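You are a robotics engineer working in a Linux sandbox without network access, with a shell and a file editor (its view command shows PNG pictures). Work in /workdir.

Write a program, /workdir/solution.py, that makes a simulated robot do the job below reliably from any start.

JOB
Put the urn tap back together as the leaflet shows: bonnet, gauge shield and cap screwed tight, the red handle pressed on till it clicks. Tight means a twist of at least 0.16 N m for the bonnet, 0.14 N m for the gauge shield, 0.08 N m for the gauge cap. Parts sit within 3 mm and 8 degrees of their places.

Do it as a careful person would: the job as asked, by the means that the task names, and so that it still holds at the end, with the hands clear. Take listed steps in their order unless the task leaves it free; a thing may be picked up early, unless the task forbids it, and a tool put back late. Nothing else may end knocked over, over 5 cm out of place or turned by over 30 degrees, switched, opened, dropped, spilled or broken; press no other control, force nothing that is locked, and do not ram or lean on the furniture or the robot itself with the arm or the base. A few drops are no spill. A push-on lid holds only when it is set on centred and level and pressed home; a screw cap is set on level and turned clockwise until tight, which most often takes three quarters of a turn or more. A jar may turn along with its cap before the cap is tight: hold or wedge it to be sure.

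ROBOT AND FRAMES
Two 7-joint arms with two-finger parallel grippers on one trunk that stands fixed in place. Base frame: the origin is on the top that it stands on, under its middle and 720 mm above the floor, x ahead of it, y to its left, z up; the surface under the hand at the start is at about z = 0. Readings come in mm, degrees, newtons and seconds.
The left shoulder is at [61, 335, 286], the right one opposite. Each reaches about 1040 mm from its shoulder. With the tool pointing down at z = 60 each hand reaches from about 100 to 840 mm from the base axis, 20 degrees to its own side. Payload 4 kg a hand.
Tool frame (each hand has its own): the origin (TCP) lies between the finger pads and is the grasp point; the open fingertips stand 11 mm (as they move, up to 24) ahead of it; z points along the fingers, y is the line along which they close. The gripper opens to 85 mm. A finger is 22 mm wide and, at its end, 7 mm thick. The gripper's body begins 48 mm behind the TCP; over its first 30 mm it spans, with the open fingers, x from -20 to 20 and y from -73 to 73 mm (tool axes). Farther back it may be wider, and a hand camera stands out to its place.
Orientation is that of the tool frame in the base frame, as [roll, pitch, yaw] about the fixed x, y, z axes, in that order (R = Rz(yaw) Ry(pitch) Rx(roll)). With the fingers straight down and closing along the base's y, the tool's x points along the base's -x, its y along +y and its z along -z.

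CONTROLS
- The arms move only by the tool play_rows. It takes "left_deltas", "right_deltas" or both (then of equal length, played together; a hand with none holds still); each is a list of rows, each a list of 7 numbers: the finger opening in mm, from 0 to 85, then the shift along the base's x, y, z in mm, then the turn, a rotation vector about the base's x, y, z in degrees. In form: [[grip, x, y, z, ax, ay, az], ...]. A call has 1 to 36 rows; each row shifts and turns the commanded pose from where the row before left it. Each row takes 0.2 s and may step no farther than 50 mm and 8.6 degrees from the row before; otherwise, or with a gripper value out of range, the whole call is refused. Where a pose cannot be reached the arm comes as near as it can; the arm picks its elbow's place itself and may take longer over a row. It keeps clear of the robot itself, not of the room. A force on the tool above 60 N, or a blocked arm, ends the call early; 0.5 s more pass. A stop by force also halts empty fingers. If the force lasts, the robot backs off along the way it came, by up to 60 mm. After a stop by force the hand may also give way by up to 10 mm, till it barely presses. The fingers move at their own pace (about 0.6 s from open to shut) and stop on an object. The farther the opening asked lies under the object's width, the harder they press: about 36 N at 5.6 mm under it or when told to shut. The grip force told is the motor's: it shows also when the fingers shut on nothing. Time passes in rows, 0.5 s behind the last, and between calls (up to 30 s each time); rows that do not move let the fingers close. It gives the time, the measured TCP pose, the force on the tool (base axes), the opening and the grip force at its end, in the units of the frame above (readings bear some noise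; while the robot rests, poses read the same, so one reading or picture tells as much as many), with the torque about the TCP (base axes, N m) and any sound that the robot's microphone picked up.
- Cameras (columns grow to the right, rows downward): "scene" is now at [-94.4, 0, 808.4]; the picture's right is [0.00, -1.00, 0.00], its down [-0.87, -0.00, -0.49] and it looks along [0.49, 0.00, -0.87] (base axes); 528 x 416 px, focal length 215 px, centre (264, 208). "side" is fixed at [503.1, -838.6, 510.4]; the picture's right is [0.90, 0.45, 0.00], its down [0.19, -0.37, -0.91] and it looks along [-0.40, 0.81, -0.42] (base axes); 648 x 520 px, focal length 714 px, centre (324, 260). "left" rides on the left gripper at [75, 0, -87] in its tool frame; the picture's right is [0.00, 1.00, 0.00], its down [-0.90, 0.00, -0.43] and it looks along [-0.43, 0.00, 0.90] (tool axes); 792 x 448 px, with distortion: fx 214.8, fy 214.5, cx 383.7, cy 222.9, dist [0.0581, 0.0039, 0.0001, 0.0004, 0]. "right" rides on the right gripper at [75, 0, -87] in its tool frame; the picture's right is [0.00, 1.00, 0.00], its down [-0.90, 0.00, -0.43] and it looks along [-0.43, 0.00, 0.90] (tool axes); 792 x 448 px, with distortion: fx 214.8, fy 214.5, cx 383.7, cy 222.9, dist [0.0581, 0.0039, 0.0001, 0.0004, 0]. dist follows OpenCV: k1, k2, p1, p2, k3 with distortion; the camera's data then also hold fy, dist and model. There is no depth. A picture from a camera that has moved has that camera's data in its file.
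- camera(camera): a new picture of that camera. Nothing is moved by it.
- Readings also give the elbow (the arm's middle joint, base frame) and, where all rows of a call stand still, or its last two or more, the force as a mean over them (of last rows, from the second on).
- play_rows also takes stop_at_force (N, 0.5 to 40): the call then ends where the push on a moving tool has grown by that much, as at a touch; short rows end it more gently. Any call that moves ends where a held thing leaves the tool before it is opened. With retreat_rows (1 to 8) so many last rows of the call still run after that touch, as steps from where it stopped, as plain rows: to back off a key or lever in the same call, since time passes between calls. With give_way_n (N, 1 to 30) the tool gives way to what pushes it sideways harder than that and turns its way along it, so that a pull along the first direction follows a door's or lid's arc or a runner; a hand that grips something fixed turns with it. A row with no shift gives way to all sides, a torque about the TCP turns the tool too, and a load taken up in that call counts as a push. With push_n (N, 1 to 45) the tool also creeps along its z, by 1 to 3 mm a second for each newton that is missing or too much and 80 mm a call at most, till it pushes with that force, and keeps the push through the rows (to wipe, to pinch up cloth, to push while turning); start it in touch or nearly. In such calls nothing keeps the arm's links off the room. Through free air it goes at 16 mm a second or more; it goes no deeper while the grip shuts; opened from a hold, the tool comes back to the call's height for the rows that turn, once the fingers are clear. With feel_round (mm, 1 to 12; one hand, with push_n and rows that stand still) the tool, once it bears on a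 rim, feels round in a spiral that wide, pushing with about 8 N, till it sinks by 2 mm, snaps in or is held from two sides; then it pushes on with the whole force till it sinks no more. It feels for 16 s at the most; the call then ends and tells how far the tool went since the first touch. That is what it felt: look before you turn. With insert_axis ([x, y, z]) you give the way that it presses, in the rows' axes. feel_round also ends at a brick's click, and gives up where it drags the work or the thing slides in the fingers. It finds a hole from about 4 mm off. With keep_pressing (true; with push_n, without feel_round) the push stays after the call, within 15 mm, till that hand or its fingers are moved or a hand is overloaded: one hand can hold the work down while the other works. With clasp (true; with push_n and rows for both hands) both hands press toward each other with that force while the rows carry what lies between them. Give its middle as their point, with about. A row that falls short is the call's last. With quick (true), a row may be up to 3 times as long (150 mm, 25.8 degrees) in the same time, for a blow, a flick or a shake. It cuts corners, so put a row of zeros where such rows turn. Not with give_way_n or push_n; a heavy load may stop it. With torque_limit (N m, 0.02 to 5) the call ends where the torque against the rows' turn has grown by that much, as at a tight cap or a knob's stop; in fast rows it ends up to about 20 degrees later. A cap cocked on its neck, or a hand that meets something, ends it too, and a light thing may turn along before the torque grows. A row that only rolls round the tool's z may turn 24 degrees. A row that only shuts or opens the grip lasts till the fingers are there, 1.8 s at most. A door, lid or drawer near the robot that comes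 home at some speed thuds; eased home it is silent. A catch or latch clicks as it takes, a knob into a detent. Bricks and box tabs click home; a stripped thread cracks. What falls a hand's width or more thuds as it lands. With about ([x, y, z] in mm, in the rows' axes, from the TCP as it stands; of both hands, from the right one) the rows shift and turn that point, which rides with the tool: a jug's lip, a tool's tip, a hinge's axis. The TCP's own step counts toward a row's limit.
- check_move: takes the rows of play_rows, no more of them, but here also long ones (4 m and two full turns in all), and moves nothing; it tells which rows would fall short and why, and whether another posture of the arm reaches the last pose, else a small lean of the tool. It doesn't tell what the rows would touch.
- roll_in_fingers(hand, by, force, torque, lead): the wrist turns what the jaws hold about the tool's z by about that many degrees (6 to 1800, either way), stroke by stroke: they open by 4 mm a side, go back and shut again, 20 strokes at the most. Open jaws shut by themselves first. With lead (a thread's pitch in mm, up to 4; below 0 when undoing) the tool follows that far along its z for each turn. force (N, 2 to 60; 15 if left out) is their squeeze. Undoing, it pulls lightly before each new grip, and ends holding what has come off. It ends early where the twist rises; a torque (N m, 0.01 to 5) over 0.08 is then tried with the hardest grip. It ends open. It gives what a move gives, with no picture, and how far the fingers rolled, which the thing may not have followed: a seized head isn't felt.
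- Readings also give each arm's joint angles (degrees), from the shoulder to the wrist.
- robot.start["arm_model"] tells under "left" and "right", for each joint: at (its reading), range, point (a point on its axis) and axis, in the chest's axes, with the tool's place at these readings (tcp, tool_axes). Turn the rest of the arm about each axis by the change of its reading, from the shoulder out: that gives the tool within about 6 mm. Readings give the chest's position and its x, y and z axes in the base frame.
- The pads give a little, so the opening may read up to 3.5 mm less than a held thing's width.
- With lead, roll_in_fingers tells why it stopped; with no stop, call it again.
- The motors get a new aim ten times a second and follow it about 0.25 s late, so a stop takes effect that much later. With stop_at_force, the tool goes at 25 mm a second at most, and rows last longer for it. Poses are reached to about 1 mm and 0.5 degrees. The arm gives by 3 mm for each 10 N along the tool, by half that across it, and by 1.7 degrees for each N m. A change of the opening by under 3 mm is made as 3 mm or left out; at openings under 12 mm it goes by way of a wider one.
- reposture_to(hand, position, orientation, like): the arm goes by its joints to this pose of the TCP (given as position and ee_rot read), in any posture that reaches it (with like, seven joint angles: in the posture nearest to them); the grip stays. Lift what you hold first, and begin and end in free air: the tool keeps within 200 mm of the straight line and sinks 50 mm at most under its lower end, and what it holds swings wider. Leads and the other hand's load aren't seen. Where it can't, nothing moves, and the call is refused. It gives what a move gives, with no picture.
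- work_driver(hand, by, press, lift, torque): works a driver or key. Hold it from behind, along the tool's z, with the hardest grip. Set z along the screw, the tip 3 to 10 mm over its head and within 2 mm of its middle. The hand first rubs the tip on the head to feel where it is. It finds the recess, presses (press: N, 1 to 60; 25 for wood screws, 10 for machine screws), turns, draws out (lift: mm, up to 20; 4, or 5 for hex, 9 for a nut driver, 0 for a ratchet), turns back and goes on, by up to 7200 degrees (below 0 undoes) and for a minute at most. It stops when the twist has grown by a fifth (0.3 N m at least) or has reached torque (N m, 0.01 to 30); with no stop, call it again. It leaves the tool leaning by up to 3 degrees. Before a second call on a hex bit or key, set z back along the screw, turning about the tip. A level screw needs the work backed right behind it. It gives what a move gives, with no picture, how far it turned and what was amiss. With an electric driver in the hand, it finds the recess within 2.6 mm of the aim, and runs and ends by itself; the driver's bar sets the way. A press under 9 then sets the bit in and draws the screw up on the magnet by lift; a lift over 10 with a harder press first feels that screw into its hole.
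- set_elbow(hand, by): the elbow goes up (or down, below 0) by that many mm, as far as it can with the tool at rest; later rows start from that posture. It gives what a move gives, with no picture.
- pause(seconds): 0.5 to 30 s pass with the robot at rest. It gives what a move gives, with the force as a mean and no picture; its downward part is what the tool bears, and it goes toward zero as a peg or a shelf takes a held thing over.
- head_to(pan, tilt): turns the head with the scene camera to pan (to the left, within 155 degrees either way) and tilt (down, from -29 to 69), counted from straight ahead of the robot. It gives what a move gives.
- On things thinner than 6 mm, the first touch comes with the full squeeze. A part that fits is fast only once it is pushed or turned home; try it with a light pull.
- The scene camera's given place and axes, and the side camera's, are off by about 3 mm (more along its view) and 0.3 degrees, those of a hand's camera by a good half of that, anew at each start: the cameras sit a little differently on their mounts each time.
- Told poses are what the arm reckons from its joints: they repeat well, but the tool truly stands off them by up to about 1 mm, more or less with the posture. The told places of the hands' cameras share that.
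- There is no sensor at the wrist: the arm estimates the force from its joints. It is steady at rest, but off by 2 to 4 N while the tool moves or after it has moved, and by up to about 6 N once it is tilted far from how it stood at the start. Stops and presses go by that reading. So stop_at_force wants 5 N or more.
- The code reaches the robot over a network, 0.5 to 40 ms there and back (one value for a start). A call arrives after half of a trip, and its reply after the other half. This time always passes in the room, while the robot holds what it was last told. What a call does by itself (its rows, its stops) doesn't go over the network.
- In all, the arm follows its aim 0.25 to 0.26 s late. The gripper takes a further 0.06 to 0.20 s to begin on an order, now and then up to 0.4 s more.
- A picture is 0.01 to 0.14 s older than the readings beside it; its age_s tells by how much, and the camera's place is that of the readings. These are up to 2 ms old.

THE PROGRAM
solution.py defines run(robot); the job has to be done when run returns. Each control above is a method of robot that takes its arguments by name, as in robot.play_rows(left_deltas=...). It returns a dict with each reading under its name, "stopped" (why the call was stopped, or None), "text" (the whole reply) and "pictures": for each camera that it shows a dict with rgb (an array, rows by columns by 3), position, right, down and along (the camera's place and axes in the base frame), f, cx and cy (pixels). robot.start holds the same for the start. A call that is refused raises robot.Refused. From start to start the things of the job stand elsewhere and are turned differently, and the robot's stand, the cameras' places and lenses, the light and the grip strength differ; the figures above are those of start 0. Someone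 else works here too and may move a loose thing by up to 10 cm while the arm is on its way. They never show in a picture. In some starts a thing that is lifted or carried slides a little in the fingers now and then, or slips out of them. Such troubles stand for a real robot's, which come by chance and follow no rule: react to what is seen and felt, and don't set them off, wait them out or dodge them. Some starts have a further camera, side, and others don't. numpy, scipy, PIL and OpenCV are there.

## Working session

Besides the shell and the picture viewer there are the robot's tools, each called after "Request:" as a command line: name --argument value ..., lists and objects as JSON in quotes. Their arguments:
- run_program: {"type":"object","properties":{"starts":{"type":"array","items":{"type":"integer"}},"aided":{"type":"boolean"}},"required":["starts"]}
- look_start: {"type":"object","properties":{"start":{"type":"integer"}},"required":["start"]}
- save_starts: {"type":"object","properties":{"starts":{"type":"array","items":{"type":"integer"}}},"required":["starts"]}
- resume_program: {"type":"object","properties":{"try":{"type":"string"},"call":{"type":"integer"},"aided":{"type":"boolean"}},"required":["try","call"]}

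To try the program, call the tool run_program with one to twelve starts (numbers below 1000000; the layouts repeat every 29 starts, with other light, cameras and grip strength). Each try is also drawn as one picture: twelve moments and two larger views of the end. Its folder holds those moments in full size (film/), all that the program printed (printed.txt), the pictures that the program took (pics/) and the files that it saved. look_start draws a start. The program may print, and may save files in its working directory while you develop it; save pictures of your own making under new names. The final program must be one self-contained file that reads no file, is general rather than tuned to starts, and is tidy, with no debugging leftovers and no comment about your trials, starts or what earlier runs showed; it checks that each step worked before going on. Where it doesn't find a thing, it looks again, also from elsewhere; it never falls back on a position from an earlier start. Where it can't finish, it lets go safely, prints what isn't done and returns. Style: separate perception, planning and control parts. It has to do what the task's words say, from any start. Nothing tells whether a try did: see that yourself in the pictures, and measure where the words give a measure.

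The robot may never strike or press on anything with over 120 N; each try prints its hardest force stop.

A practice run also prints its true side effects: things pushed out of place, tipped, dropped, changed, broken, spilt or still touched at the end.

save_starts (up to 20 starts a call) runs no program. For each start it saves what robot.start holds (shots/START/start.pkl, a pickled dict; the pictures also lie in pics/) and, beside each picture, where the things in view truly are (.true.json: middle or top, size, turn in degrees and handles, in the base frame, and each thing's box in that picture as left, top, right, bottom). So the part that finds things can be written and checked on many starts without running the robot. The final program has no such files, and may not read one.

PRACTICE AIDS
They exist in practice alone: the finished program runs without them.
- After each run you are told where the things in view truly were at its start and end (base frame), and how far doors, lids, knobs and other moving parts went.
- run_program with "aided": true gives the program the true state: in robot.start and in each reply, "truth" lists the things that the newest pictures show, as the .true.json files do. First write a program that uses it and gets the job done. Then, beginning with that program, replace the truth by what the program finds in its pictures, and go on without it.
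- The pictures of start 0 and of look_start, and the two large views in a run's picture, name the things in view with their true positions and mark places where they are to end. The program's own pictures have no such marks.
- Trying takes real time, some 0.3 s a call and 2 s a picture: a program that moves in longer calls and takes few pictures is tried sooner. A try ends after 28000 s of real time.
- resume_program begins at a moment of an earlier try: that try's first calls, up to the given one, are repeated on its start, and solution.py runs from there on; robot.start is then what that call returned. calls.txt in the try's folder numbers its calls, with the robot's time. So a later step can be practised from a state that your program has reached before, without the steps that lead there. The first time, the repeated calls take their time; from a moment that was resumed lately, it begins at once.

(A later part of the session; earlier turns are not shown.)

Request:
run_program --starts '[20,14,19,39,33,42,45,46,47,51,52,53]' --aided true

```text
start 20: the program ran to its end; ended at 1060 s after 551 calls; force stops 0; side effects: none; picture: runs/051_start20/film.png
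truly, at the start (base frame, mm): seat cup middle [172.0, -94.0, 11.0], turned -126.0 degrees; valve stem middle [191.0, 313.0, 26.0], turned -45.0 degrees; valve spring middle [181.0, -186.0, 8.0], turned -108.0 degrees; gauge seal middle [118.0, -61.0, 4.0], turned -25.0 degrees; sight tube middle [267.0, 113.0, 54.0], turned -107.0 degrees; bonnet middle [395.0, 291.0, 21.0], turned -23.0 degrees; tap handle middle [346.0, 202.0, 9.0], turned 96.0 degrees; gauge shield middle [126.0, 180.0, 14.0], turned 159.0 degrees; gauge cap middle [103.0, -127.0, 8.0], turned 14.0 degrees; leaflet middle [480.0, -44.0, 133.0], turned -90.0 degrees; draining block middle [274.0, 137.0, 9.0], turned -107.0 degrees; spacer bush middle [371.0, -367.0, 8.0], turned -91.0 degrees; wash jet middle [303.0, -375.0, 17.0], turned -91.0 degrees; thrust washer middle [370.0, -432.0, 3.0], turned -91.0 degrees; wash jet middle [302.0, -419.0, 17.0], turned -91.0 degrees; wash jet middle [258.0, -374.0, 17.0], turned -91.0 degrees
truly, at the end (base frame, mm): seat cup middle [265.0, 24.0, 69.0], turned -159.0 degrees; valve stem middle [265.0, 23.0, 92.0], turned -59.0 degrees; valve spring middle [264.0, 23.0, 92.0], turned -93.0 degrees; gauge seal middle [265.0, -44.0, 70.0], turned -24.0 degrees; sight tube middle [265.0, -44.0, 124.0], turned -107.0 degrees; bonnet middle [266.0, 24.0, 85.0], turned -67.0 degrees; tap handle middle [265.0, 23.0, 132.0], turned -91.0 degrees; gauge shield middle [265.0, -44.0, 130.0], turned 179.0 degrees; gauge cap middle [265.0, -44.0, 180.0], turned 26.0 degrees; wash arm middle [315.0, -672.0, 13.0], turned -91.0 degrees; folded blue t-shirt middle [195.0, 578.0, 31.0], turned -89.0 degrees; rinse arm middle [387.0, -673.0, 10.0], turned -91.0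 degrees; leaflet middle [541.0, -674.0, 133.0], turned -91.0 degrees; folded blue t-shirt middle [196.0, 569.0, 10.0], turned -92.0 degrees; wash jet middle [302.0, -419.0, 17.0], turned -91.0 degrees; wash jet middle [257.0, -418.0, 17.0], turned -91.0 degrees
gauge seal: it has slid in the fingers
calls 551 t 1060.4 cpu 78

start 14: the program ran to its end; ended at 12445 s after 7390 calls; force stops 0; side effects: none; picture: runs/051_start14/film.png
truly, at the start (base frame, mm): seat cup middle [181.0, -235.0, 11.0], turned 41.0 degrees; valve stem middle [437.0, 236.0, 26.0], turned 137.0 degrees; valve spring middle [213.0, -293.0, 8.0], turned 91.0 degrees; gauge seal middle [288.0, -327.0, 4.0], turned 72.0 degrees; sight tube middle [290.0, 125.0, 54.0], turned -79.0 degrees; bonnet middle [246.0, 276.0, 21.0], turned -94.0 degrees; tap handle middle [111.0, -56.0, 9.0], turned 151.0 degrees; gauge shield middle [97.0, 89.0, 14.0], turned -171.0 degrees; gauge cap middle [144.0, -289.0, 8.0], turned -53.0 degrees; leaflet middle [445.0, -82.0, 133.0], turned -97.0 degrees; thrust washer middle [335.0, -468.0, 3.0], turned -91.0 degrees; spacer bush middle [335.0, -403.0, 8.0], turned -91.0 degrees; wash jet middle [267.0, -454.0, 17.0], turned -91.0 degrees; leaflet middle [505.0, -710.0, 133.0], turned -91.0 degrees; wash jet middle [267.0, -410.0, 17.0], turned -91.0 degrees; wash jet middle [222.0, -453.0, 17.0], turned -91.0 degrees
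truly, at the end (base frame, mm): seat cup middle [230.0, -12.0, 69.0], turned 73.0 degrees; valve spring middle [231.0, -12.0, 92.0], turned 134.0 degrees; gauge seal middle [235.0, 1.0, 12.0], turned 25.0 degrees; sight tube middle [290.0, 125.0, 54.0], turned -79.0 degrees; bonnet middle [230.0, -12.0, 85.0], turned -108.0 degrees; tap handle middle [230.0, -11.0, 132.0], turned 89.0 degrees; gauge shield middle [97.0, 89.0, 14.0], turned -171.0 degrees; gauge cap middle [144.0, -289.0, 8.0], turned -53.0 degrees; leaflet middle [505.0, -710.0, 133.0], turned -91.0 degrees; wash arm middle [280.0, -707.0, 13.0], turned -91.0 degrees; rinse arm middle [352.0, -708.0, 10.0], turned -91.0 degrees; folded blue t-shirt middle [160.0, 542.0, 31.0], turned -89.0 degrees; folded blue t-shirt middle [161.0, 534.0, 10.0], turned -92.0 degrees; wash jet middle [267.0, -454.0, 17.0], turned -91.0 degrees; thrust washer middle [335.0, -468.0, 3.0], turned -91.0 degrees; wash jet middle [222.0, -453.0, 17.0], turned -91.0 degrees
tap handle: it has slipped out of the fingers
tap handle: there is no place to put it down
gauge seal: it does not go in
gauge seal: it has slipped out of the fingers
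gauge seal: it could not be got into a good grip
gauge seal: it could not be got into a good grip
gauge seal: it could not be got into a good grip
gauge seal: it could not be got into a good grip
gauge seal: it could not be got into a good grip
gauge seal: it could not be got into a good grip
gauge seal: it could not be got into a good grip
gauge seal: it could not be got into a good grip
gauge seal: it could not be got into a good grip
gauge seal: it could not be got into a good grip
gauge seal: it could not be got into a good grip
gauge seal: it could not be got into a good grip
Not done: gauge seal, sight tube, gauge shield, gauge cap
calls 7390 t 12444.6 cpu 1970

start 19: the program ran to its end; ended at 1340 s after 720 calls; force stops 0; side effects: none; picture: runs/051_start19/film.png
truly, at the start (base frame, mm): seat cup middle [308.0, -330.0, 11.0], turned -153.0 degrees; valve stem middle [182.0, 215.0, 26.0], turned 91.0 degrees; valve spring middle [77.0, -143.0, 8.0], turned -152.0 degrees; gauge seal middle [105.0, -83.0, 4.0], turned 121.0 degrees; sight tube middle [292.0, 118.0, 54.0], turned -91.0 degrees; bonnet middle [105.0, 201.0, 21.0], turned -174.0 degrees; tap handle middle [288.0, 259.0, 9.0], turned -58.0 degrees; gauge shield middle [124.0, 2.0, 14.0], turned 43.0 degrees; gauge cap middle [182.0, -180.0, 8.0], turned 78.0 degrees; leaflet middle [451.0, -65.0, 133.0], turned -93.0 degrees; spacer bush middle [336.0, -403.0, 8.0], turned -91.0 degrees; wash jet middle [268.0, -410.0, 17.0], turned -91.0 degrees; thrust washer middle [335.0, -468.0, 3.0], turned -91.0 degrees; wash jet middle [267.0, -454.0, 17.0], turned -91.0 degrees; wash jet middle [223.0, -409.0, 17.0], turned -91.0 degrees; wash jet middle [222.0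, -453.0, 17.0], turned -91.0 degrees
truly, at the end (base frame, mm): seat cup middle [229.0, -11.0, 69.0], turned -128.0 degrees; valve stem middle [230.0, -11.0, 92.0], turned 59.0 degrees; valve spring middle [229.0, -11.0, 92.0], turned -123.0 degrees; gauge seal middle [230.0, -79.0, 70.0], turned -31.0 degrees; sight tube middle [230.0, -79.0, 124.0], turned -105.0 degrees; bonnet middle [230.0, -11.0, 85.0], turned -158.0 degrees; tap handle middle [230.0, -11.0, 132.0], turned 89.0 degrees; gauge shield middle [229.0, -79.0, 130.0], turned 14.0 degrees; gauge cap middle [229.0, -79.0, 180.0], turned 124.0 degrees; leaflet middle [506.0, -710.0, 133.0], turned -91.0 degrees; wash arm middle [280.0, -707.0, 13.0], turned -91.0 degrees; rinse arm middle [352.0, -708.0, 10.0], turned -91.0 degrees; folded blue t-shirt middle [160.0, 542.0, 31.0], turned -89.0 degrees; folded blue t-shirt middle [161.0, 534.0, 10.0], turned -92.0 degrees; wash jet middle [267.0, -454.0, 17.0], turned -91.0 degrees; thrust washer middle [335.0, -468.0, 3.0], turned -91.0 degrees
gauge seal: it has slipped out of the fingers
calls 720 t 1339.7 cpu 101

start 39: the program ran to its end; ended at 1331 s after 753 calls; force stops 0; side effects: none; picture: runs/051_start39/film.png
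truly, at the start (base frame, mm): seat cup middle [135.0, -162.0, 11.0], turned -109.0 degrees; valve stem middle [216.0, 188.0, 7.0], turned 56.0 degrees; valve spring middle [327.0, -353.0, 8.0], turned 127.0 degrees; gauge seal middle [240.0, -297.0, 4.0], turned -110.0 degrees; sight tube middle [285.0, 128.0, 54.0], turned -88.0 degrees; bonnet middle [134.0, 136.0, 21.0], turned 118.0 degrees; tap handle middle [33.0, 154.0, 9.0], turned -143.0 degrees; gauge shield middle [121.0, 21.0, 14.0], turned 133.0 degrees; gauge cap middle [198.0, -183.0, 8.0], turned 4.0 degrees; leaflet middle [453.0, -72.0, 133.0], turned -90.0 degrees; leaflet middle [506.0, -710.0, 133.0], turned -91.0 degrees; thrust washer middle [335.0, -468.0, 3.0], turned -91.0 degrees; spacer bush middle [336.0, -403.0, 8.0], turned -91.0 degrees; wash jet middle [267.0, -454.0, 17.0], turned -91.0 degrees; wash jet middle [268.0, -410.0, 17.0], turned -91.0 degrees; wash jet middle [222.0, -453.0, 17.0], turned -91.0 degrees
truly, at the end (base frame, mm): seat cup middle [229.0, -12.0, 69.0], turned -65.0 degrees; valve stem middle [229.0, -12.0, 92.0], turned -52.0 degrees; valve spring middle [230.0, -12.0, 92.0], turned -82.0 degrees; gauge seal middle [230.0, -79.0, 70.0], turned -31.0 degrees; sight tube middle [229.0, -79.0, 124.0], turned -83.0 degrees; bonnet middle [230.0, -11.0, 85.0], turned 82.0 degrees; tap handle middle [230.0, -12.0, 132.0], turned -91.0 degrees; gauge shield middle [229.0, -79.0, 130.0], turned 30.0 degrees; gauge cap middle [229.0, -79.0, 180.0], turned 46.0 degrees; leaflet middle [506.0, -710.0, 133.0], turned -91.0 degrees; wash arm middle [280.0, -707.0, 13.0], turned -91.0 degrees; rinse arm middle [352.0, -708.0, 10.0], turned -91.0 degrees; folded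 blue t-shirt middle [160.0, 542.0, 31.0], turned -89.0 degrees; folded blue t-shirt middle [161.0, 534.0, 10.0], turned -92.0 degrees; wash jet middle [267.0, -454.0, 17.0], turned -91.0 degrees; thrust washer middle [335.0, -468.0, 3.0], turned -91.0 degrees
gauge seal: it does not sit in its place
calls 753 t 1330.7 cpu 101

start 33: the program ran to its end; ended at 1398 s after 750 calls; force stops 0; side effects: none; picture: runs/051_start33/film.png
truly, at the start (base frame, mm): seat cup middle [154.0, -350.0, 11.0], turned -117.0 degrees; valve stem middle [140.0, 186.0, 26.0], turned 105.0 degrees; valve spring middle [330.0, -289.0, 8.0], turned 108.0 degrees; gauge seal middle [147.0, -197.0, 4.0], turned -110.0 degrees; sight tube middle [239.0, 111.0, 54.0], turned -77.0 degrees; bonnet middle [228.0, 294.0, 21.0], turned 49.0 degrees; tap handle middle [335.0, 226.0, 9.0], turned -40.0 degrees; gauge shield middle [181.0, 39.0, 14.0], turned 87.0 degrees; gauge cap middle [125.0, -86.0, 8.0], turned 122.0 degrees; leaflet middle [453.0, -59.0, 133.0], turned -91.0 degrees; spacer bush middle [336.0, -403.0, 8.0], turned -91.0 degrees; wash jet middle [268.0, -410.0, 17.0], turned -91.0 degrees; wash jet middle [223.0, -409.0, 17.0], turned -91.0 degrees; wash jet middle [267.0, -454.0, 17.0], turned -91.0 degrees; thrust washer middle [335.0, -468.0, 3.0], turned -91.0 degrees; wash jet middle [222.0, -453.0, 17.0], turned -91.0 degrees
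truly, at the end (base frame, mm): seat cup middle [230.0, -12.0, 69.0], turned 164.0 degrees; valve stem middle [230.0, -12.0, 92.0], turned 105.0 degrees; valve spring middle [231.0, -12.0, 92.0], turned 169.0 degrees; gauge seal middle [229.0, -80.0, 70.0], turned -98.0 degrees; sight tube middle [229.0, -80.0, 124.0], turned -100.0 degrees; bonnet middle [230.0, -11.0, 85.0], turned 44.0 degrees; tap handle middle [230.0, -12.0, 132.0], turned 91.0 degrees; gauge shield middle [229.0, -79.0, 130.0], turned 164.0 degrees; gauge cap middle [229.0, -79.0, 180.0], turned 151.0 degrees; leaflet middle [506.0, -710.0, 133.0], turned -91.0 degrees; wash arm middle [280.0, -707.0, 13.0], turned -91.0 degrees; rinse arm middle [352.0, -708.0, 10.0], turned -91.0 degrees; folded blue t-shirt middle [160.0, 542.0, 31.0], turned -89.0 degrees; folded blue t-shirt middle [161.0, 534.0, 10.0], turned -92.0 degrees; wash jet middle [267.0, -454.0, 17.0], turned -91.0 degrees; thrust washer middle [335.0, -468.0, 3.0], turned -91.0 degrees
tap handle: it has slipped out of the fingers
tap handle: it has slipped out of the fingers
calls 750 t 1397.6 cpu 121

start 42: the program ran to its end; ended at 1131 s after 592 calls; force stops 0; side effects: none; picture: runs/051_start42/film.png
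truly, at the start (base frame, mm): seat cup middle [186.0, 52.0, 11.0], turned 18.0 degrees; valve stem middle [165.0, 129.0, 26.0], turned 152.0 degrees; sight tube middle [268.0, 138.0, 54.0], turned -123.0 degrees; bonnet middle [116.0, -1.0, 21.0], turned -62.0 degrees; tap handle middle [100.0, -85.0, 9.0], turned 87.0 degrees; gauge shield middle [153.0, 237.0, 14.0], turned -72.0 degrees; gauge cap middle [206.0, -258.0, 8.0], turned -126.0 degrees; leaflet middle [453.0, -59.0, 133.0], turned -91.0 degrees; spacer bush middle [336.0, -403.0, 8.0], turned -91.0 degrees; thrust washer middle [335.0, -468.0, 3.0], turned -91.0 degrees; wash jet middle [268.0, -410.0, 17.0], turned -91.0 degrees; wash jet middle [267.0, -454.0, 17.0], turned -91.0 degrees; wash jet middle [223.0, -409.0, 17.0], turned -91.0 degrees; wash jet middle [222.0, -453.0, 17.0], turned -91.0 degrees; leaflet middle [506.0, -710.0, 133.0], turned -91.0 degrees; jet block middle [222.0, -431.0, 8.0], turned -91.0 degrees
truly, at the end (base frame, mm): seat cup middle [230.0, -12.0, 69.0], turned -15.0 degrees; valve stem middle [230.0, -12.0, 92.0], turned 150.0 degrees; sight tube middle [230.0, -80.0, 124.0], turned -124.0 degrees; bonnet middle [230.0, -11.0, 85.0], turned -47.0 degrees; tap handle middle [230.0, -12.0, 132.0], turned -91.0 degrees; gauge shield middle [229.0, -79.0, 130.0], turned -58.0 degrees; gauge cap middle [229.0, -79.0, 180.0], turned -110.0 degrees; leaflet middle [506.0, -710.0, 133.0], turned -91.0 degrees; wash arm middle [280.0, -707.0, 13.0], turned -91.0 degrees; rinse arm middle [352.0, -708.0, 10.0], turned -91.0 degrees; folded blue t-shirt middle [160.0, 542.0, 31.0], turned -89.0 degrees; folded blue t-shirt middle [161.0, 534.0, 10.0], turned -92.0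 degrees; wash jet middle [267.0, -454.0, 17.0], turned -91.0 degrees; thrust washer middle [335.0, -468.0, 3.0], turned -91.0 degrees; wash jet middle [222.0, -453.0, 17.0], turned -91.0 degrees; wash jet middle [177.0, -453.0, 17.0], turned -91.0 degrees
calls 592 t 1131.2 cpu 89

start 45: the program ran to its end; ended at 1288 s after 691 calls; force stops 0; side effects: none; picture: runs/051_start45/film.png
truly, at the start (base frame, mm): seat cup middle [183.0, -184.0, 11.0], turned 89.0 degrees; valve stem middle [125.0, 64.0, 26.0], turned -142.0 degrees; valve spring middle [153.0, -124.0, 8.0], turned -86.0 degrees; gauge seal middle [247.0, 130.0, 4.0], turned 135.0 degrees; sight tube middle [316.0, 149.0, 54.0], turned -79.0 degrees; bonnet middle [368.0, 301.0, 21.0], turned 81.0 degrees; tap handle middle [190.0, 293.0, 9.0], turned 72.0 degrees; gauge shield middle [104.0, 175.0, 14.0], turned -144.0 degrees; gauge cap middle [157.0, -254.0, 8.0], turned -60.0 degrees; leaflet middle [489.0, -26.0, 133.0], turned -90.0 degrees; draining block middle [312.0, 173.0, 9.0], turned -79.0 degrees; spacer bush middle [371.0, -367.0, 8.0], turned -91.0 degrees; wash jet middle [303.0, -375.0, 17.0], turned -91.0 degrees; wash jet middle [258.0, -374.0, 17.0], turned -91.0 degrees; wash jet middle [302.0, -419.0, 17.0], turned -91.0 degrees; thrust washer middle [370.0, -432.0, 3.0], turned -91.0 degrees
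truly, at the end (base frame, mm): seat cup middle [265.0, 24.0, 69.0], turned 112.0 degrees; valve stem middle [265.0, 24.0, 92.0], turned 89.0 degrees; valve spring middle [266.0, 24.0, 92.0], turned -73.0 degrees; gauge seal middle [265.0, -44.0, 70.0], turned 134.0 degrees; sight tube middle [265.0, -44.0, 124.0], turned -76.0 degrees; bonnet middle [266.0, 24.0, 85.0], turned 10.0 degrees; tap handle middle [265.0, 24.0, 132.0], turned -94.0 degrees; gauge shield middle [265.0, -44.0, 130.0], turned 11.0 degrees; gauge cap middle [265.0, -44.0, 180.0], turned 16.0 degrees; wash arm middle [315.0, -672.0, 13.0], turned -91.0 degrees; folded blue t-shirt middle [196.0, 578.0, 31.0], turned -89.0 degrees; rinse arm middle [387.0, -673.0, 10.0], turned -91.0 degrees; leaflet middle [541.0, -675.0, 133.0], turned -91.0 degrees; folded blue t-shirt middle [197.0, 569.0, 10.0], turned -92.0 degrees; wash jet middle [302.0, -419.0, 17.0], turned -91.0 degrees; wash jet middle [257.0, -418.0, 17.0], turned -91.0 degrees
valve stem: it has slipped out of the fingers
calls 691 t 1288.2 cpu 111

start 46: the program ran to its end; ended at 1136 s after 598 calls; force stops 0; side effects: none; picture: runs/051_start46/film.png
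truly, at the start (base frame, mm): seat cup middle [164.0, -121.0, 11.0], turned 14.0 degrees; valve stem middle [185.0, 280.0, 26.0], turned 79.0 degrees; valve spring middle [185.0, 19.0, 8.0], turned 138.0 degrees; gauge seal middle [158.0, -9.0, 4.0], turned -3.0 degrees; sight tube middle [321.0, 188.0, 54.0], turned -70.0 degrees; bonnet middle [91.0, -50.0, 21.0], turned 54.0 degrees; tap handle middle [250.0, 139.0, 9.0], turned -43.0 degrees; gauge shield middle [96.0, 154.0, 14.0], turned -84.0 degrees; gauge cap middle [163.0, -217.0, 8.0], turned -1.0 degrees; leaflet middle [490.0, -25.0, 133.0], turned -91.0 degrees; spacer bush middle [371.0, -367.0, 8.0], turned -91.0 degrees; wash jet middle [303.0, -375.0, 17.0], turned -91.0 degrees; thrust washer middle [370.0, -432.0, 3.0], turned -91.0 degrees; draining block middle [313.0, 211.0, 9.0], turned -70.0 degrees; wash jet middle [302.0, -419.0, 17.0], turned -91.0 degrees; wash jet middle [258.0, -374.0, 17.0], turned -91.0 degrees
truly, at the end (base frame, mm): seat cup middle [265.0, 24.0, 69.0], turned 58.0 degrees; valve stem middle [266.0, 25.0, 92.0], turned 64.0 degrees; valve spring middle [266.0, 25.0, 92.0], turned 152.0 degrees; gauge seal middle [265.0, -44.0, 70.0], turned 33.0 degrees; sight tube middle [265.0, -44.0, 124.0], turned -71.0 degrees; bonnet middle [266.0, 24.0, 85.0], turned -80.0 degrees; tap handle middle [266.0, 25.0, 132.0], turned -91.0 degrees; gauge shield middle [265.0, -44.0, 130.0], turned 50.0 degrees; gauge cap middle [265.0, -44.0, 180.0], turned 0.0 degrees; wash arm middle [315.0, -672.0, 13.0], turned -91.0 degrees; folded blue t-shirt middle [195.0, 578.0, 31.0], turned -89.0 degrees; rinse arm middle [387.0, -673.0, 10.0], turned -91.0 degrees; leaflet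 middle [541.0, -674.0, 133.0], turned -91.0 degrees; folded blue t-shirt middle [196.0, 569.0, 10.0], turned -92.0 degrees; wash jet middle [302.0, -419.0, 17.0], turned -91.0 degrees; wash jet middle [257.0, -418.0, 17.0], turned -91.0 degrees
calls 598 t 1136.2 cpu 78

start 47: the program ran to its end; ended at 1181 s after 648 calls; force stops 0; side effects: none; picture: runs/051_start47/film.png
truly, at the start (base frame, mm): seat cup middle [221.0, -151.0, 11.0], turned -53.0 degrees; valve stem middle [350.0, 339.0, 26.0], turned 122.0 degrees; valve spring middle [135.0, -169.0, 8.0], turned 122.0 degrees; gauge seal middle [188.0, -196.0, 4.0], turned -52.0 degrees; sight tube middle [299.0, 203.0, 54.0], turned -89.0 degrees; bonnet middle [173.0, 102.0, 21.0], turned 49.0 degrees; tap handle middle [218.0, 152.0, 9.0], turned -102.0 degrees; gauge shield middle [211.0, 320.0, 14.0], turned -36.0 degrees; gauge cap middle [292.0, -239.0, 8.0], turned 95.0 degrees; leaflet middle [453.0, 11.0, 133.0], turned -91.0 degrees; draining block middle [298.0, 228.0, 9.0], turned -89.0 degrees; spacer bush middle [335.0, -332.0, 8.0], turned -91.0 degrees; wash jet middle [267.0, -339.0, 17.0], turned -91.0 degrees; wash jet middle [267.0, -383.0, 17.0], turned -91.0 degrees; wash jet middle [222.0, -339.0, 17.0], turned -91.0 degrees; thrust washer middle [335.0, -397.0, 3.0], turned -91.0 degrees
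truly, at the end (base frame, mm): seat cup middle [231.0, 58.0, 69.0], turned 58.0 degrees; valve stem middle [231.0, 59.0, 92.0], turned 34.0 degrees; valve spring middle [232.0, 59.0, 92.0], turned 122.0 degrees; gauge seal middle [230.0, -9.0, 70.0], turned -13.0 degrees; sight tube middle [230.0, -8.0, 124.0], turned -105.0 degrees; bonnet middle [230.0, 59.0, 85.0], turned 110.0 degrees; tap handle middle [231.0, 59.0, 132.0], turned 89.0 degrees; gauge shield middle [229.0, -9.0, 130.0], turned 158.0 degrees; gauge cap middle [229.0, -9.0, 180.0], turned 142.0 degrees; leaflet middle [505.0, -639.0, 133.0], turned -91.0 degrees; wash arm middle [280.0, -636.0, 13.0], turned -91.0 degrees; rinse arm middle [352.0, -637.0, 10.0], turned -91.0 degrees; folded blue t-shirt middle [160.0, 613.0, 31.0], turned -89.0 degrees; folded blue t-shirt middle [161.0, 604.0, 10.0], turned -92.0 degrees; clean-out stopper middle [260.0, -933.0, 17.0], turned -91.0 degrees; nozzle block middle [215.0, -911.0, 8.0], turned -91.0 degrees
seat cup: it has slipped out of the fingers
calls 648 t 1181.4 cpu 102

start 51: the program ran to its end; ended at 1214 s after 649 calls; force stops 0; side effects: none; picture: runs/051_start51/film.png
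truly, at the start (base frame, mm): seat cup middle [78.0, -44.0, 11.0], turned -104.0 degrees; valve stem middle [309.0, 268.0, 26.0], turned 2.0 degrees; valve spring middle [240.0, -172.0, 8.0], turned -8.0 degrees; gauge seal middle [106.0, -88.0, 4.0], turned -166.0 degrees; sight tube middle [127.0, 167.0, 54.0], turned -90.0 degrees; bonnet middle [65.0, -138.0, 21.0], turned 176.0 degrees; tap handle middle [105.0, 47.0, 9.0], turned 169.0 degrees; gauge shield middle [258.0, 332.0, 14.0], turned 159.0 degrees; gauge cap middle [157.0, -259.0, 8.0], turned -11.0 degrees; spacer bush middle [336.0, -332.0, 8.0], turned -91.0 degrees; thrust washer middle [335.0, -397.0, 3.0], turned -91.0 degrees; wash jet middle [267.0, -339.0, 17.0], turned -91.0 degrees; wash jet middle [267.0, -383.0, 17.0], turned -91.0 degrees; leaflet middle [453.0, 12.0, 133.0], turned -91.0 degrees; wash jet middle [222.0, -339.0, 17.0], turned -91.0 degrees; wash jet middle [222.0, -383.0, 17.0], turned -91.0 degrees
truly, at the end (base frame, mm): seat cup middle [230.0, 59.0, 69.0], turned -46.0 degrees; valve stem middle [230.0, 59.0, 92.0], turned -32.0 degrees; valve spring middle [230.0, 59.0, 92.0], turned 8.0 degrees; gauge seal middle [230.0, -9.0, 70.0], turned -113.0 degrees; sight tube middle [229.0, -9.0, 124.0], turned -91.0 degrees; bonnet middle [230.0, 59.0, 85.0], turned -139.0 degrees; tap handle middle [230.0, 59.0, 132.0], turned -91.0 degrees; gauge shield middle [229.0, -9.0, 130.0], turned 118.0 degrees; gauge cap middle [229.0, -9.0, 180.0], turned -84.0 degrees; leaflet middle [506.0, -639.0, 133.0], turned -91.0 degrees; wash arm middle [280.0, -636.0, 13.0], turned -91.0 degrees; rinse arm middle [352.0, -637.0, 10.0], turned -91.0 degrees; folded blue t-shirt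 middle [160.0, 613.0, 31.0], turned -89.0 degrees; folded blue t-shirt middle [161.0, 604.0, 10.0], turned -92.0 degrees; clean-out stopper middle [260.0, -933.0, 17.0], turned -91.0 degrees; nozzle block middle [216.0, -911.0, 8.0], turned -91.0 degrees
calls 649 t 1213.8 cpu 101

start 52: the program ran to its end; ended at 1179 s after 638 calls; force stops 0; side effects: none; picture: runs/051_start52/film.png
truly, at the start (base frame, mm): seat cup middle [85.0, -194.0, 11.0], turned 152.0 degrees; valve stem middle [128.0, -37.0, 26.0], turned -127.0 degrees; valve spring middle [219.0, -217.0, 8.0], turned -5.0 degrees; gauge seal middle [195.0, -183.0, 4.0], turned 112.0 degrees; sight tube middle [260.0, 152.0, 54.0], turned -83.0 degrees; bonnet middle [120.0, -110.0, 21.0], turned -90.0 degrees; tap handle middle [57.0, 185.0, 9.0], turned -43.0 degrees; gauge shield middle [98.0, 89.0, 14.0], turned -69.0 degrees; gauge cap middle [271.0, -284.0, 8.0], turned -1.0 degrees; spacer bush middle [336.0, -403.0, 8.0], turned -91.0 degrees; thrust washer middle [335.0, -468.0, 3.0], turned -91.0 degrees; wash jet middle [268.0, -410.0, 17.0], turned -91.0 degrees; wash jet middle [267.0, -454.0, 17.0], turned -91.0 degrees; leaflet middle [453.0, -62.0, 133.0], turned -91.0 degrees; wash jet middle [223.0, -409.0, 17.0], turned -91.0 degrees; wash jet middle [222.0, -453.0, 17.0], turned -91.0 degrees
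truly, at the end (base frame, mm): seat cup middle [230.0, -11.0, 69.0], turned 132.0 degrees; valve stem middle [230.0, -11.0, 92.0], turned -146.0 degrees; valve spring middle [230.0, -10.0, 92.0], turned -14.0 degrees; gauge seal middle [229.0, -79.0, 70.0], turned 149.0 degrees; sight tube middle [229.0, -79.0, 124.0], turned -99.0 degrees; bonnet middle [230.0, -11.0, 85.0], turned -61.0 degrees; tap handle middle [230.0, -11.0, 132.0], turned 90.0 degrees; gauge shield middle [229.0, -79.0, 130.0], turned 46.0 degrees; gauge cap middle [229.0, -79.0, 180.0], turned 16.0 degrees; leaflet middle [506.0, -710.0, 133.0], turned -91.0 degrees; wash arm middle [280.0, -707.0, 13.0], turned -91.0 degrees; rinse arm middle [352.0, -708.0, 10.0], turned -91.0 degrees; folded blue t-shirt middle [160.0, 542.0, 31.0], turned -89.0 degrees; folded blue t-shirt middle [161.0, 534.0, 10.0], turned -92.0 degrees; wash jet middle [267.0, -454.0, 17.0], turned -91.0 degrees; thrust washer middle [335.0, -468.0, 3.0], turned -91.0 degrees
calls 638 t 1179.4 cpu 99

start 53: the program ran to its end; ended at 2277 s after 1331 calls; force stops 0; side effects: tap handle on the floor; picture: runs/051_start53/film.png
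truly, at the start (base frame, mm): seat cup middle [132.0, -18.0, 11.0], turned 145.0 degrees; valve stem middle [39.0, 246.0, 26.0], turned 163.0 degrees; valve spring middle [131.0, 40.0, 8.0], turned -137.0 degrees; gauge seal middle [66.0, -25.0, 4.0], turned -141.0 degrees; sight tube middle [191.0, 346.0, 54.0], turned -77.0 degrees; bonnet middle [-13.0, 210.0, 21.0], turned 166.0 degrees; tap handle middle [306.0, 489.0, 9.0], turned 15.0 degrees; gauge shield middle [-6.0, 434.0, 14.0], turned -93.0 degrees; gauge cap middle [197.0, -50.0, 8.0], turned 136.0 degrees; leaflet middle [383.0, 139.0, 133.0], turned -91.0 degrees; spacer bush middle [265.0, -191.0, 8.0], turned -91.0 degrees; wash jet middle [197.0, -198.0, 17.0], turned -91.0 degrees; wash jet middle [152.0, -197.0, 17.0], turned -91.0 degrees; thrust washer middle [264.0, -256.0, 3.0], turned -91.0 degrees; wash jet middle [196.0, -242.0, 17.0], turned -91.0 degrees; draining block middle [185.0, 370.0, 9.0], turned -77.0 degrees
truly, at the end (base frame, mm): seat cup middle [160.0, 201.0, 69.0], turned 72.0 degrees; valve stem middle [160.0, 201.0, 92.0], turned 117.0 degrees; valve spring middle [160.0, 201.0, 92.0], turned -119.0 degrees; gauge seal middle [66.0, -25.0, 4.0], turned -141.0 degrees; sight tube middle [191.0, 346.0, 54.0], turned -77.0 degrees; bonnet middle [159.0, 201.0, 85.0], turned 119.0 degrees; tap handle middle [15.0, 464.0, -711.0], turned 107.0 degrees; gauge shield middle [-6.0, 434.0, 14.0], turned -93.0 degrees; gauge cap middle [197.0, -50.0, 8.0], turned 136.0 degrees; leaflet middle [435.0, -498.0, 133.0], turned -91.0 degrees; clean-out stopper middle [190.0, -792.0, 17.0], turned -91.0 degrees; rinse arm middle [281.0, -496.0, 10.0], turned -91.0 degrees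; nozzle block middle [145.0, -769.0, 8.0], turned -91.0 degrees; folded blue t-shirt middle [89.0, 754.0, 31.0], turned -89.0 degrees; wash arm middle [209.0, -495.0, 13.0], turned -91.0 degrees; folded blue t-shirt middle [90.0, 746.0, 10.0], turned -92.0 degrees
valve spring: the fingers did not close on it
tap handle: it has slipped out of the fingers
tap handle: it is not to be seen
tap handle: it is not to be seen
tap handle: it is not to be seen
tap handle: it is not to be seen
tap handle: it is not to be seen
tap handle: it is not to be seen
tap handle: it is not to be seen
tap handle: it is not to be seen
tap handle: it is not to be seen
tap handle: it is not to be seen
tap handle: it is not to be seen
tap handle: it is not to be seen
tap handle: it is not to be seen
Not done: tap handle, gauge seal, sight tube, gauge shield, gauge cap
calls 1331 t 2277.0 cpu 387
```

```bash
cd /workdir; awk '/=== handle/{f=1} f' runs/051_start53/trace.txt | grep -v "check_move\|PIC" | head -32 | cut -c1-200; echo; awk '/=== seal/{f=1} f' runs/051_start14/trace.txt | grep -E "TROUBLE|SIGHT|>>|stopped|thud" | head -60 | cut -c1-200
```

```text
334  593.5 >> assemble =================== handle
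336  599.8 r play (13, array([ 14.6, -77.1, 153.3]))  -> [ 99.6 123.4 330.6] F [-1.5  1.2 -0.2] w 52.8 0.0 q [88, 20, 4, 78, -1, 82, -84]   
337  607.5 r play (36, array([ 280.8, -731.5,    0. ]))  -> [ 379.2 -608.6  330.2] F [0.7 0.8 0. ] w 52.8 0.0 q [-11, 18, 43, 85, -12, 82, 4]   
338  609.0 r play (5, array([-78.8, -66.2,   0. ]))  -> [ 301.1 -674.7  330.2] F [-0.7 -0.2  0.3] w 52.8 0.0 q [-23, 18, 46, 86, -13, 82, 14]   
339  611.8 r repo   -> [ 300.6 -674.2  330. ] F [ 0.1  1.2 -0.9] w 52.8 0.0 q [-52, 15, 4, 85, -1, 80, 2]   
340  612.9 l play (1, array([0., 0., 0.]))  -> [301.8 673.9 329.7] F [-0.1 -1.2  1.6] w 33.6 0.0 q [-57, 15, -3, 84, 1, 80, -1]   
342  615.0 l play (7, array([   1.3, -172.1,    0. ]))  -> [302.9 501.6 329.9] F [ 1.6 -1.8  1. ] w 33.6 0.1 q [-41, -1, -5, 104, 0, 78, -69]   
343  618.6 l play (15, array([   0. ,    0. , -203.9]))  -> [303.  501.6 125.9] F [-0.9 -0.6  2.7] w 33.6 0.0 q [-38, 16, -4, 128, 2, 36, -71]   
343  618.6 >> take left cost 8.8 lean 0
344  618.6 E40 SIGHT 0.3s handle [306.7 488.9   8.5] tilt 99 yaw -76 TRUE [306.0, 489.0, 9.0] tilt 99 (n344)
345  620.7 l play (6, array([  1.5,  -0.8, -55. ]))  -> [305.1 500.8  71.4] F [-0.3 -1.5  0. ] w 33.6 0.1 q [-37, 24, -2, 132, 3, 24, -72]   
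346  620.7 E41 SIGHT 0.8s handle [306.6 489.    9. ] tilt 99 yaw -75 TRUE [306.0, 489.0, 9.0] tilt 99 (n346)
347  622.3 l play (1, array([-0.2,  0.1,  0.5]))  -> [304.2 501.6  71. ] F [-0.5 -1.5  0.3] w 33.6 0.1 q [-37, 24, -2, 132, 3, 24, -72]   
348  625.9 l play (15, array([  0.,   0., -45.])) {'stop_at_force': 6.0} -> [304.1 500.3  26.2] F [-2.8 -0.3  3.5] w 33.6 0.0 q [-36, 32, -1, 134, 3, 14, -72]   
349  627.0 l play (1, array([0., 0., 0.]))  -> [304.7 501.1  26.4] F [-1.5 -0.8  3.6] w 19.9 31.6 q [-36, 32, -1, 134, 3, 14, -72]   
350  628.4 l play (4, array([0., 0., 0.]))  -> [304.7 501.1  26.4] F [-1.6 -0.7  3.5] w 19.9 31.9 q [-36, 32, -1, 134, 3, 14, -72]   
351  629.1 l play (1, array([0., 0., 4.]))  -> [304.7 501.   30.6] F [-2.5 -1.1  2.8] w 19.9 31.8 q [-36, 32, -1, 134, 3, 15, -72]   
352  630.4 l play (4, array([ 0.,  0., 45.]))  -> [304.3 501.1  75.7] F [-2.3 -1.9  0.5] w 19.9 31.6 q [-38, 24, -4, 132, 4, 25, -73]   
352  630.4 >> set_down 
353  630.4 E42 SIGHT_LOAD 1.4s handle slid False 0.91 0.92 held [12.3 -0.  13.6] ax [-56.6   0.    8.7] | [307.3 489.3  58.3] tilt 99 yaw -75 TRUE [307.0, 489.0, 58.0] tilt 99 (n353)
355  640.6 l play (17, array([  0.,   0., 250.]))  -> [304.  501.  326.2] F [-1.2 -1.2 -0.7] w 19.9 31.5 q [-38, -1, -3, 104, 0, 77, -70]   
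356  647.0 l play (29, array([-100.4, -623. ,    0. ]))  -> [ 204.2 -121.6  324.8] F [ 0.4 -2.1  1.2] w 19.9 31.6 q [41, 32, -56, 73, 26, 87, -18]   
357  651.3 l play (19, array([   0. ,    0. , -264.8]))  -> [ 203.8 -121.3   60.2] F [-2.  -1.7  3.2] w 19.9 31.7 q [46, 48, -43, 99, 42, 50, -32]   
358  651.3 E43 SIGHT_LOAD 1.4s handle slid False 0.89 0.86 held [12.3 -0.  13.6] ax [-56.6   0.    8.7] | [ 200.7 -109.6   42.8] tilt 99 yaw 105 TRUE [201.0, -110.0, 43.0] tilt 99 (n358)
359  653.5 l play (1, array([  0.,   0., -15.]))  -> [ 203.5 -121.4   45.5] F [-1.8 -0.8  3.5] w 19.9 32.1 q [47, 50, -42, 99, 43, 48, -33]   
360  655.4 l play (7, array([  0. ,   0. , -20.3])) {'stop_at_force': 6.0} -> [ 204.3 -122.3   26.2] F [-1.4 -2.3  3.9] w 19.9 32.0 q [48, 52, -40, 100, 44, 46, -34]   
361  656.6 l play (1, array([0., 0., 0.]))  -> [ 204.  -121.7   25.6] F [-1.7 -1.2  1.5] w 31.6 0.1 q [48, 52, -40, 100, 45, 46, -34]   
362  658.5 l play (7, array([ 0.,  0., 55.]))  -> [ 204.4 -121.8   80.9] F [-1.2 -0.1  0.7] w 31.6 0.1 q [45, 47, -45, 98, 40, 52, -31]   
364  665.4 l play (17, array([  0. ,   0. , 249.5]))  -> [ 203.8 -121.7  330.6] F [-3.4 -1.6  3.4] w 31.6 0.2 q [41, 32, -55, 73, 26, 88, -18]   
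365  673.3 l play (36, array([ 97.8, 795.8,   0. ]))  -> [301.1 674.8 330.3] F [-0.3  0.1  0.9] w 31.6 0.0 q [-67, 16, -16, 84, 4, 80, -4]   
366  674.0 l play (1, array([0., 0., 0.]))  -> [301.7 674.  330.2] F [-0.4 -0.8  1.5] w 31.6 0.0 q [-67, 16, -16, 84, 5, 80, -4]   
367  675.0 r play (1, array([0., 0., 0.]))  -> [ 300.8 -674.2  329.9] F [ 0.3  1.  -0.5] w 34.0 0.0 q [-52, 15, 4, 85, -1, 80, 2]   

367  615.4 >> assemble =================== seal
377  645.2 >> take left cost 1.7 lean 0
378  645.2 E44 SIGHT 0.2s seal [ 288.2 -326.7    4.2] tilt 0 yaw -0 TRUE [288.0, -327.0, 4.0] tilt 0 (n378)
380  647.4 E45 SIGHT 0.5s seal [ 288.1 -326.7    4.3] tilt 0 yaw -0 TRUE [288.0, -327.0, 4.0] tilt 0 (n380)
390  663.1 >> lower 
391  663.1 E46 SIGHT_LOAD 0.1s seal slid False 0.49 0.48 held [ 1.  -0.  27.9] ax [ -0.1   0.  -57.3] | [177.3 -25.4 152.3] tilt 1 yaw 59 TRUE [178.0, -26.0, 152.0] tilt 0 (n391)
393  665.5 E47 SIGHT_LOAD 0.1s seal slid False 0.43 0.53 held [ 1.  -0.  27.9] ax [ -0.1   0.  -57.3] | [229.7 -79.4 121.9] tilt 1 yaw 59 TRUE [230.0, -80.0, 122.0] tilt 0 (n393)
393  665.5 E48 SIGHT_TARGET 0.3s meets [229.  -79.3  90.6] rests [229.  -79.3  86.9] tap [229.6 -11.5   0.7]
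402  674.2 l play (7, array([ 0. ,  0. , -6.3])) {'stop_at_force': 6.0} -> [229.  -78.7 117.9] F [0.5 0.8 1.6] w 12.0 21.4 q [53, 33, -20, 103, 14, 47, -34] stopped in row 7 (left hand): the force on 
403  674.2 E49 SIGHT_LOAD 0.1s seal slid False 0.52 0.50 held [ 1.  -0.  27.9] ax [ -0.1   0.  -57.3] | [229.5 -79.5  94. ] tilt 1 yaw 59 TRUE [230.0, -80.0, 94.0] tilt 0 (n403)
408  680.0 >> lower 
409  680.0 E50 SIGHT_LOAD 0.1s seal slid False 0.45 0.45 held [ 1.  -0.  27.9] ax [ -0.1   0.  -57.3] | [175.9 -25.  152.5] tilt 0 yaw 59 TRUE [177.0, -26.0, 153.0] tilt 1 (n409)
411  682.3 E51 SIGHT_LOAD 0.1s seal slid False 0.46 0.47 held [ 1.  -0.  27.9] ax [ -0.1   0.  -57.3] | [228.4 -79.3 122.4] tilt 0 yaw 59 TRUE [229.0, -80.0, 122.0] tilt 1 (n411)
411  682.3 E52 SIGHT_TARGET 0.3s meets [229.1 -79.3  89.7] rests [229.1 -79.3  86. ] tap [229.6 -11.4  -0.2]
420  691.2 l play (6, array([ 0. ,  0. , -5.1])) {'stop_at_force': 6.0} -> [228.3 -79.1 117.8] F [ 0.3 -0.2  0.6] w 12.0 20.7 q [54, 33, -20, 103, 14, 47, -35] stopped in row 6 (left hand): the force 
421  691.2 E53 SIGHT_LOAD 0.1s seal slid False 0.50 0.40 held [ 1.  -0.  27.9] ax [ -0.1   0.  -57.3] | [228.9 -79.8  93.9] tilt 0 yaw 59 TRUE [230.0, -80.0, 94.0] tilt 1 (n421)
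426  696.9 >> lower 
427  696.9 E54 SIGHT_LOAD 0.1s seal slid False 0.51 0.53 held [ 1.  -0.  27.9] ax [ -0.1   0.  -57.3] | [176.4 -25.  152. ] tilt 0 yaw 59 TRUE [177.0, -25.0, 152.0] tilt 1 (n427)
429  699.2 E55 SIGHT_LOAD 0.1s seal slid False 0.51 0.50 held [ 1.  -0.  27.9] ax [ -0.1   0.  -57.3] | [229.1 -78.2 121.6] tilt 0 yaw 59 TRUE [230.0, -78.0, 122.0] tilt 0 (n429)
429  699.2 E56 SIGHT_TARGET 0.3s meets [228.9 -79.3  90.3] rests [228.9 -79.3  86.6] tap [229.6 -11.5   0.3]
438  708.0 l play (6, array([ 0. ,  0. , -5.7])) {'stop_at_force': 6.0} -> [228.6 -79.4 117.8] F [0.  0.3 1.3] w 11.5 21.3 q [54, 33, -19, 102, 14, 48, -35] stopped in row 6 (left hand): the force on 
439  708.0 E57 SIGHT_LOAD 0.1s seal slid False 0.56 0.46 held [ 1.  -0.  27.9] ax [ -0.1   0.  -57.3] | [229.3 -79.9  93.9] tilt 0 yaw 59 TRUE [230.0, -80.0, 94.0] tilt 1 (n439)
440  709.8 !! TROUBLE in assemble it does not go in
440  709.8 >> recover 
441  710.5 >> set_down 
442  710.5 E58 SIGHT_LOAD 0.1s seal slid False 0.48 0.46 held [ 1.  -0.  27.9] ax [ -0.1   0.  -57.3] | [229.5 -79.7 122. ] tilt 0 yaw 59 TRUE [230.0, -80.0, 122.0] tilt 1 (n442)
446  716.1 E59 SIGHT_LOAD 0.1s seal slid False 0.53 0.45 held [ 1.  -0.  27.9] ax [ -0.1   0.  -57.3] | [ 139.5 -169.9   39.1] tilt 0 yaw -1 TRUE [139.0, -170.0, 39.0] tilt 1 (n446)
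450  721.8 >> assemble =================== seal
455  727.4 >> take left cost 0.9 lean 0
456  727.4 E60 SIGHT 0.1s seal [ 139.6 -169.9    4.2] tilt 0 yaw -1 TRUE [139.0, -171.0, 4.0] tilt 0 (n456)
458  729.5 E61 SIGHT 0.5s seal [ 139.6 -170.     3.8] tilt 0 yaw -1 TRUE [139.0, -171.0, 4.0] tilt 0 (n458)
467  744.5 l play (8, array([ 22.6, 116.6,   0. ]))  -> [176.3 -26.  177. ] F [-1.3  0.2  0.6] w 7.7 0.1 q [53, 20, -24, 111, 10, 51, -36] stopped in row 8 (left hand): the held thing left the tool; t
467  744.5 !! TROUBLE in assemble it has slipped out of the fingers
467  744.5 >> recover 
468  745.4 >> inspect 
475  752.0 E62 SIGHT_FITTED 0.0s seal False | none
482  760.4 E63 SIGHT_FITTED 0.0s seal False | none
482  760.4 >> assemble =================== seal
482  760.4 >> survey 
562  899.4 >> take left cost 3.9 lean 50
563  899.4 E66 SIGHT 1.2s seal none
563  899.4 >> survey 
641 1031.6 >> take left cost 4.0 lean 50
642 1031.6 E69 SIGHT 1.2s seal none
642 1031.6 >> survey 
721 1162.5 >> take left cost 4.2 lean 50
722 1162.5 E72 SIGHT 1.1s seal none
722 1162.5 >> survey 
800 1293.0 >> take left cost 4.0 lean 50
801 1293.0 E75 SIGHT 1.2s seal none
801 1293.0 >> survey 
881 1427.7 >> take left cost 4.0 lean 50
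882 1427.7 E78 SIGHT 1.1s seal none
882 1427.7 >> survey 
962 1563.1 >> take left cost 4.0 lean 50
963 1563.1 E81 SIGHT 1.1s seal none
963 1563.1 >> survey 
1042 1698.6 >> take left cost 4.0 lean 50
1043 1698.6 E84 SIGHT 1.1s seal none
1043 1698.6 !! TROUBLE in assemble it could not be got into a good grip
```

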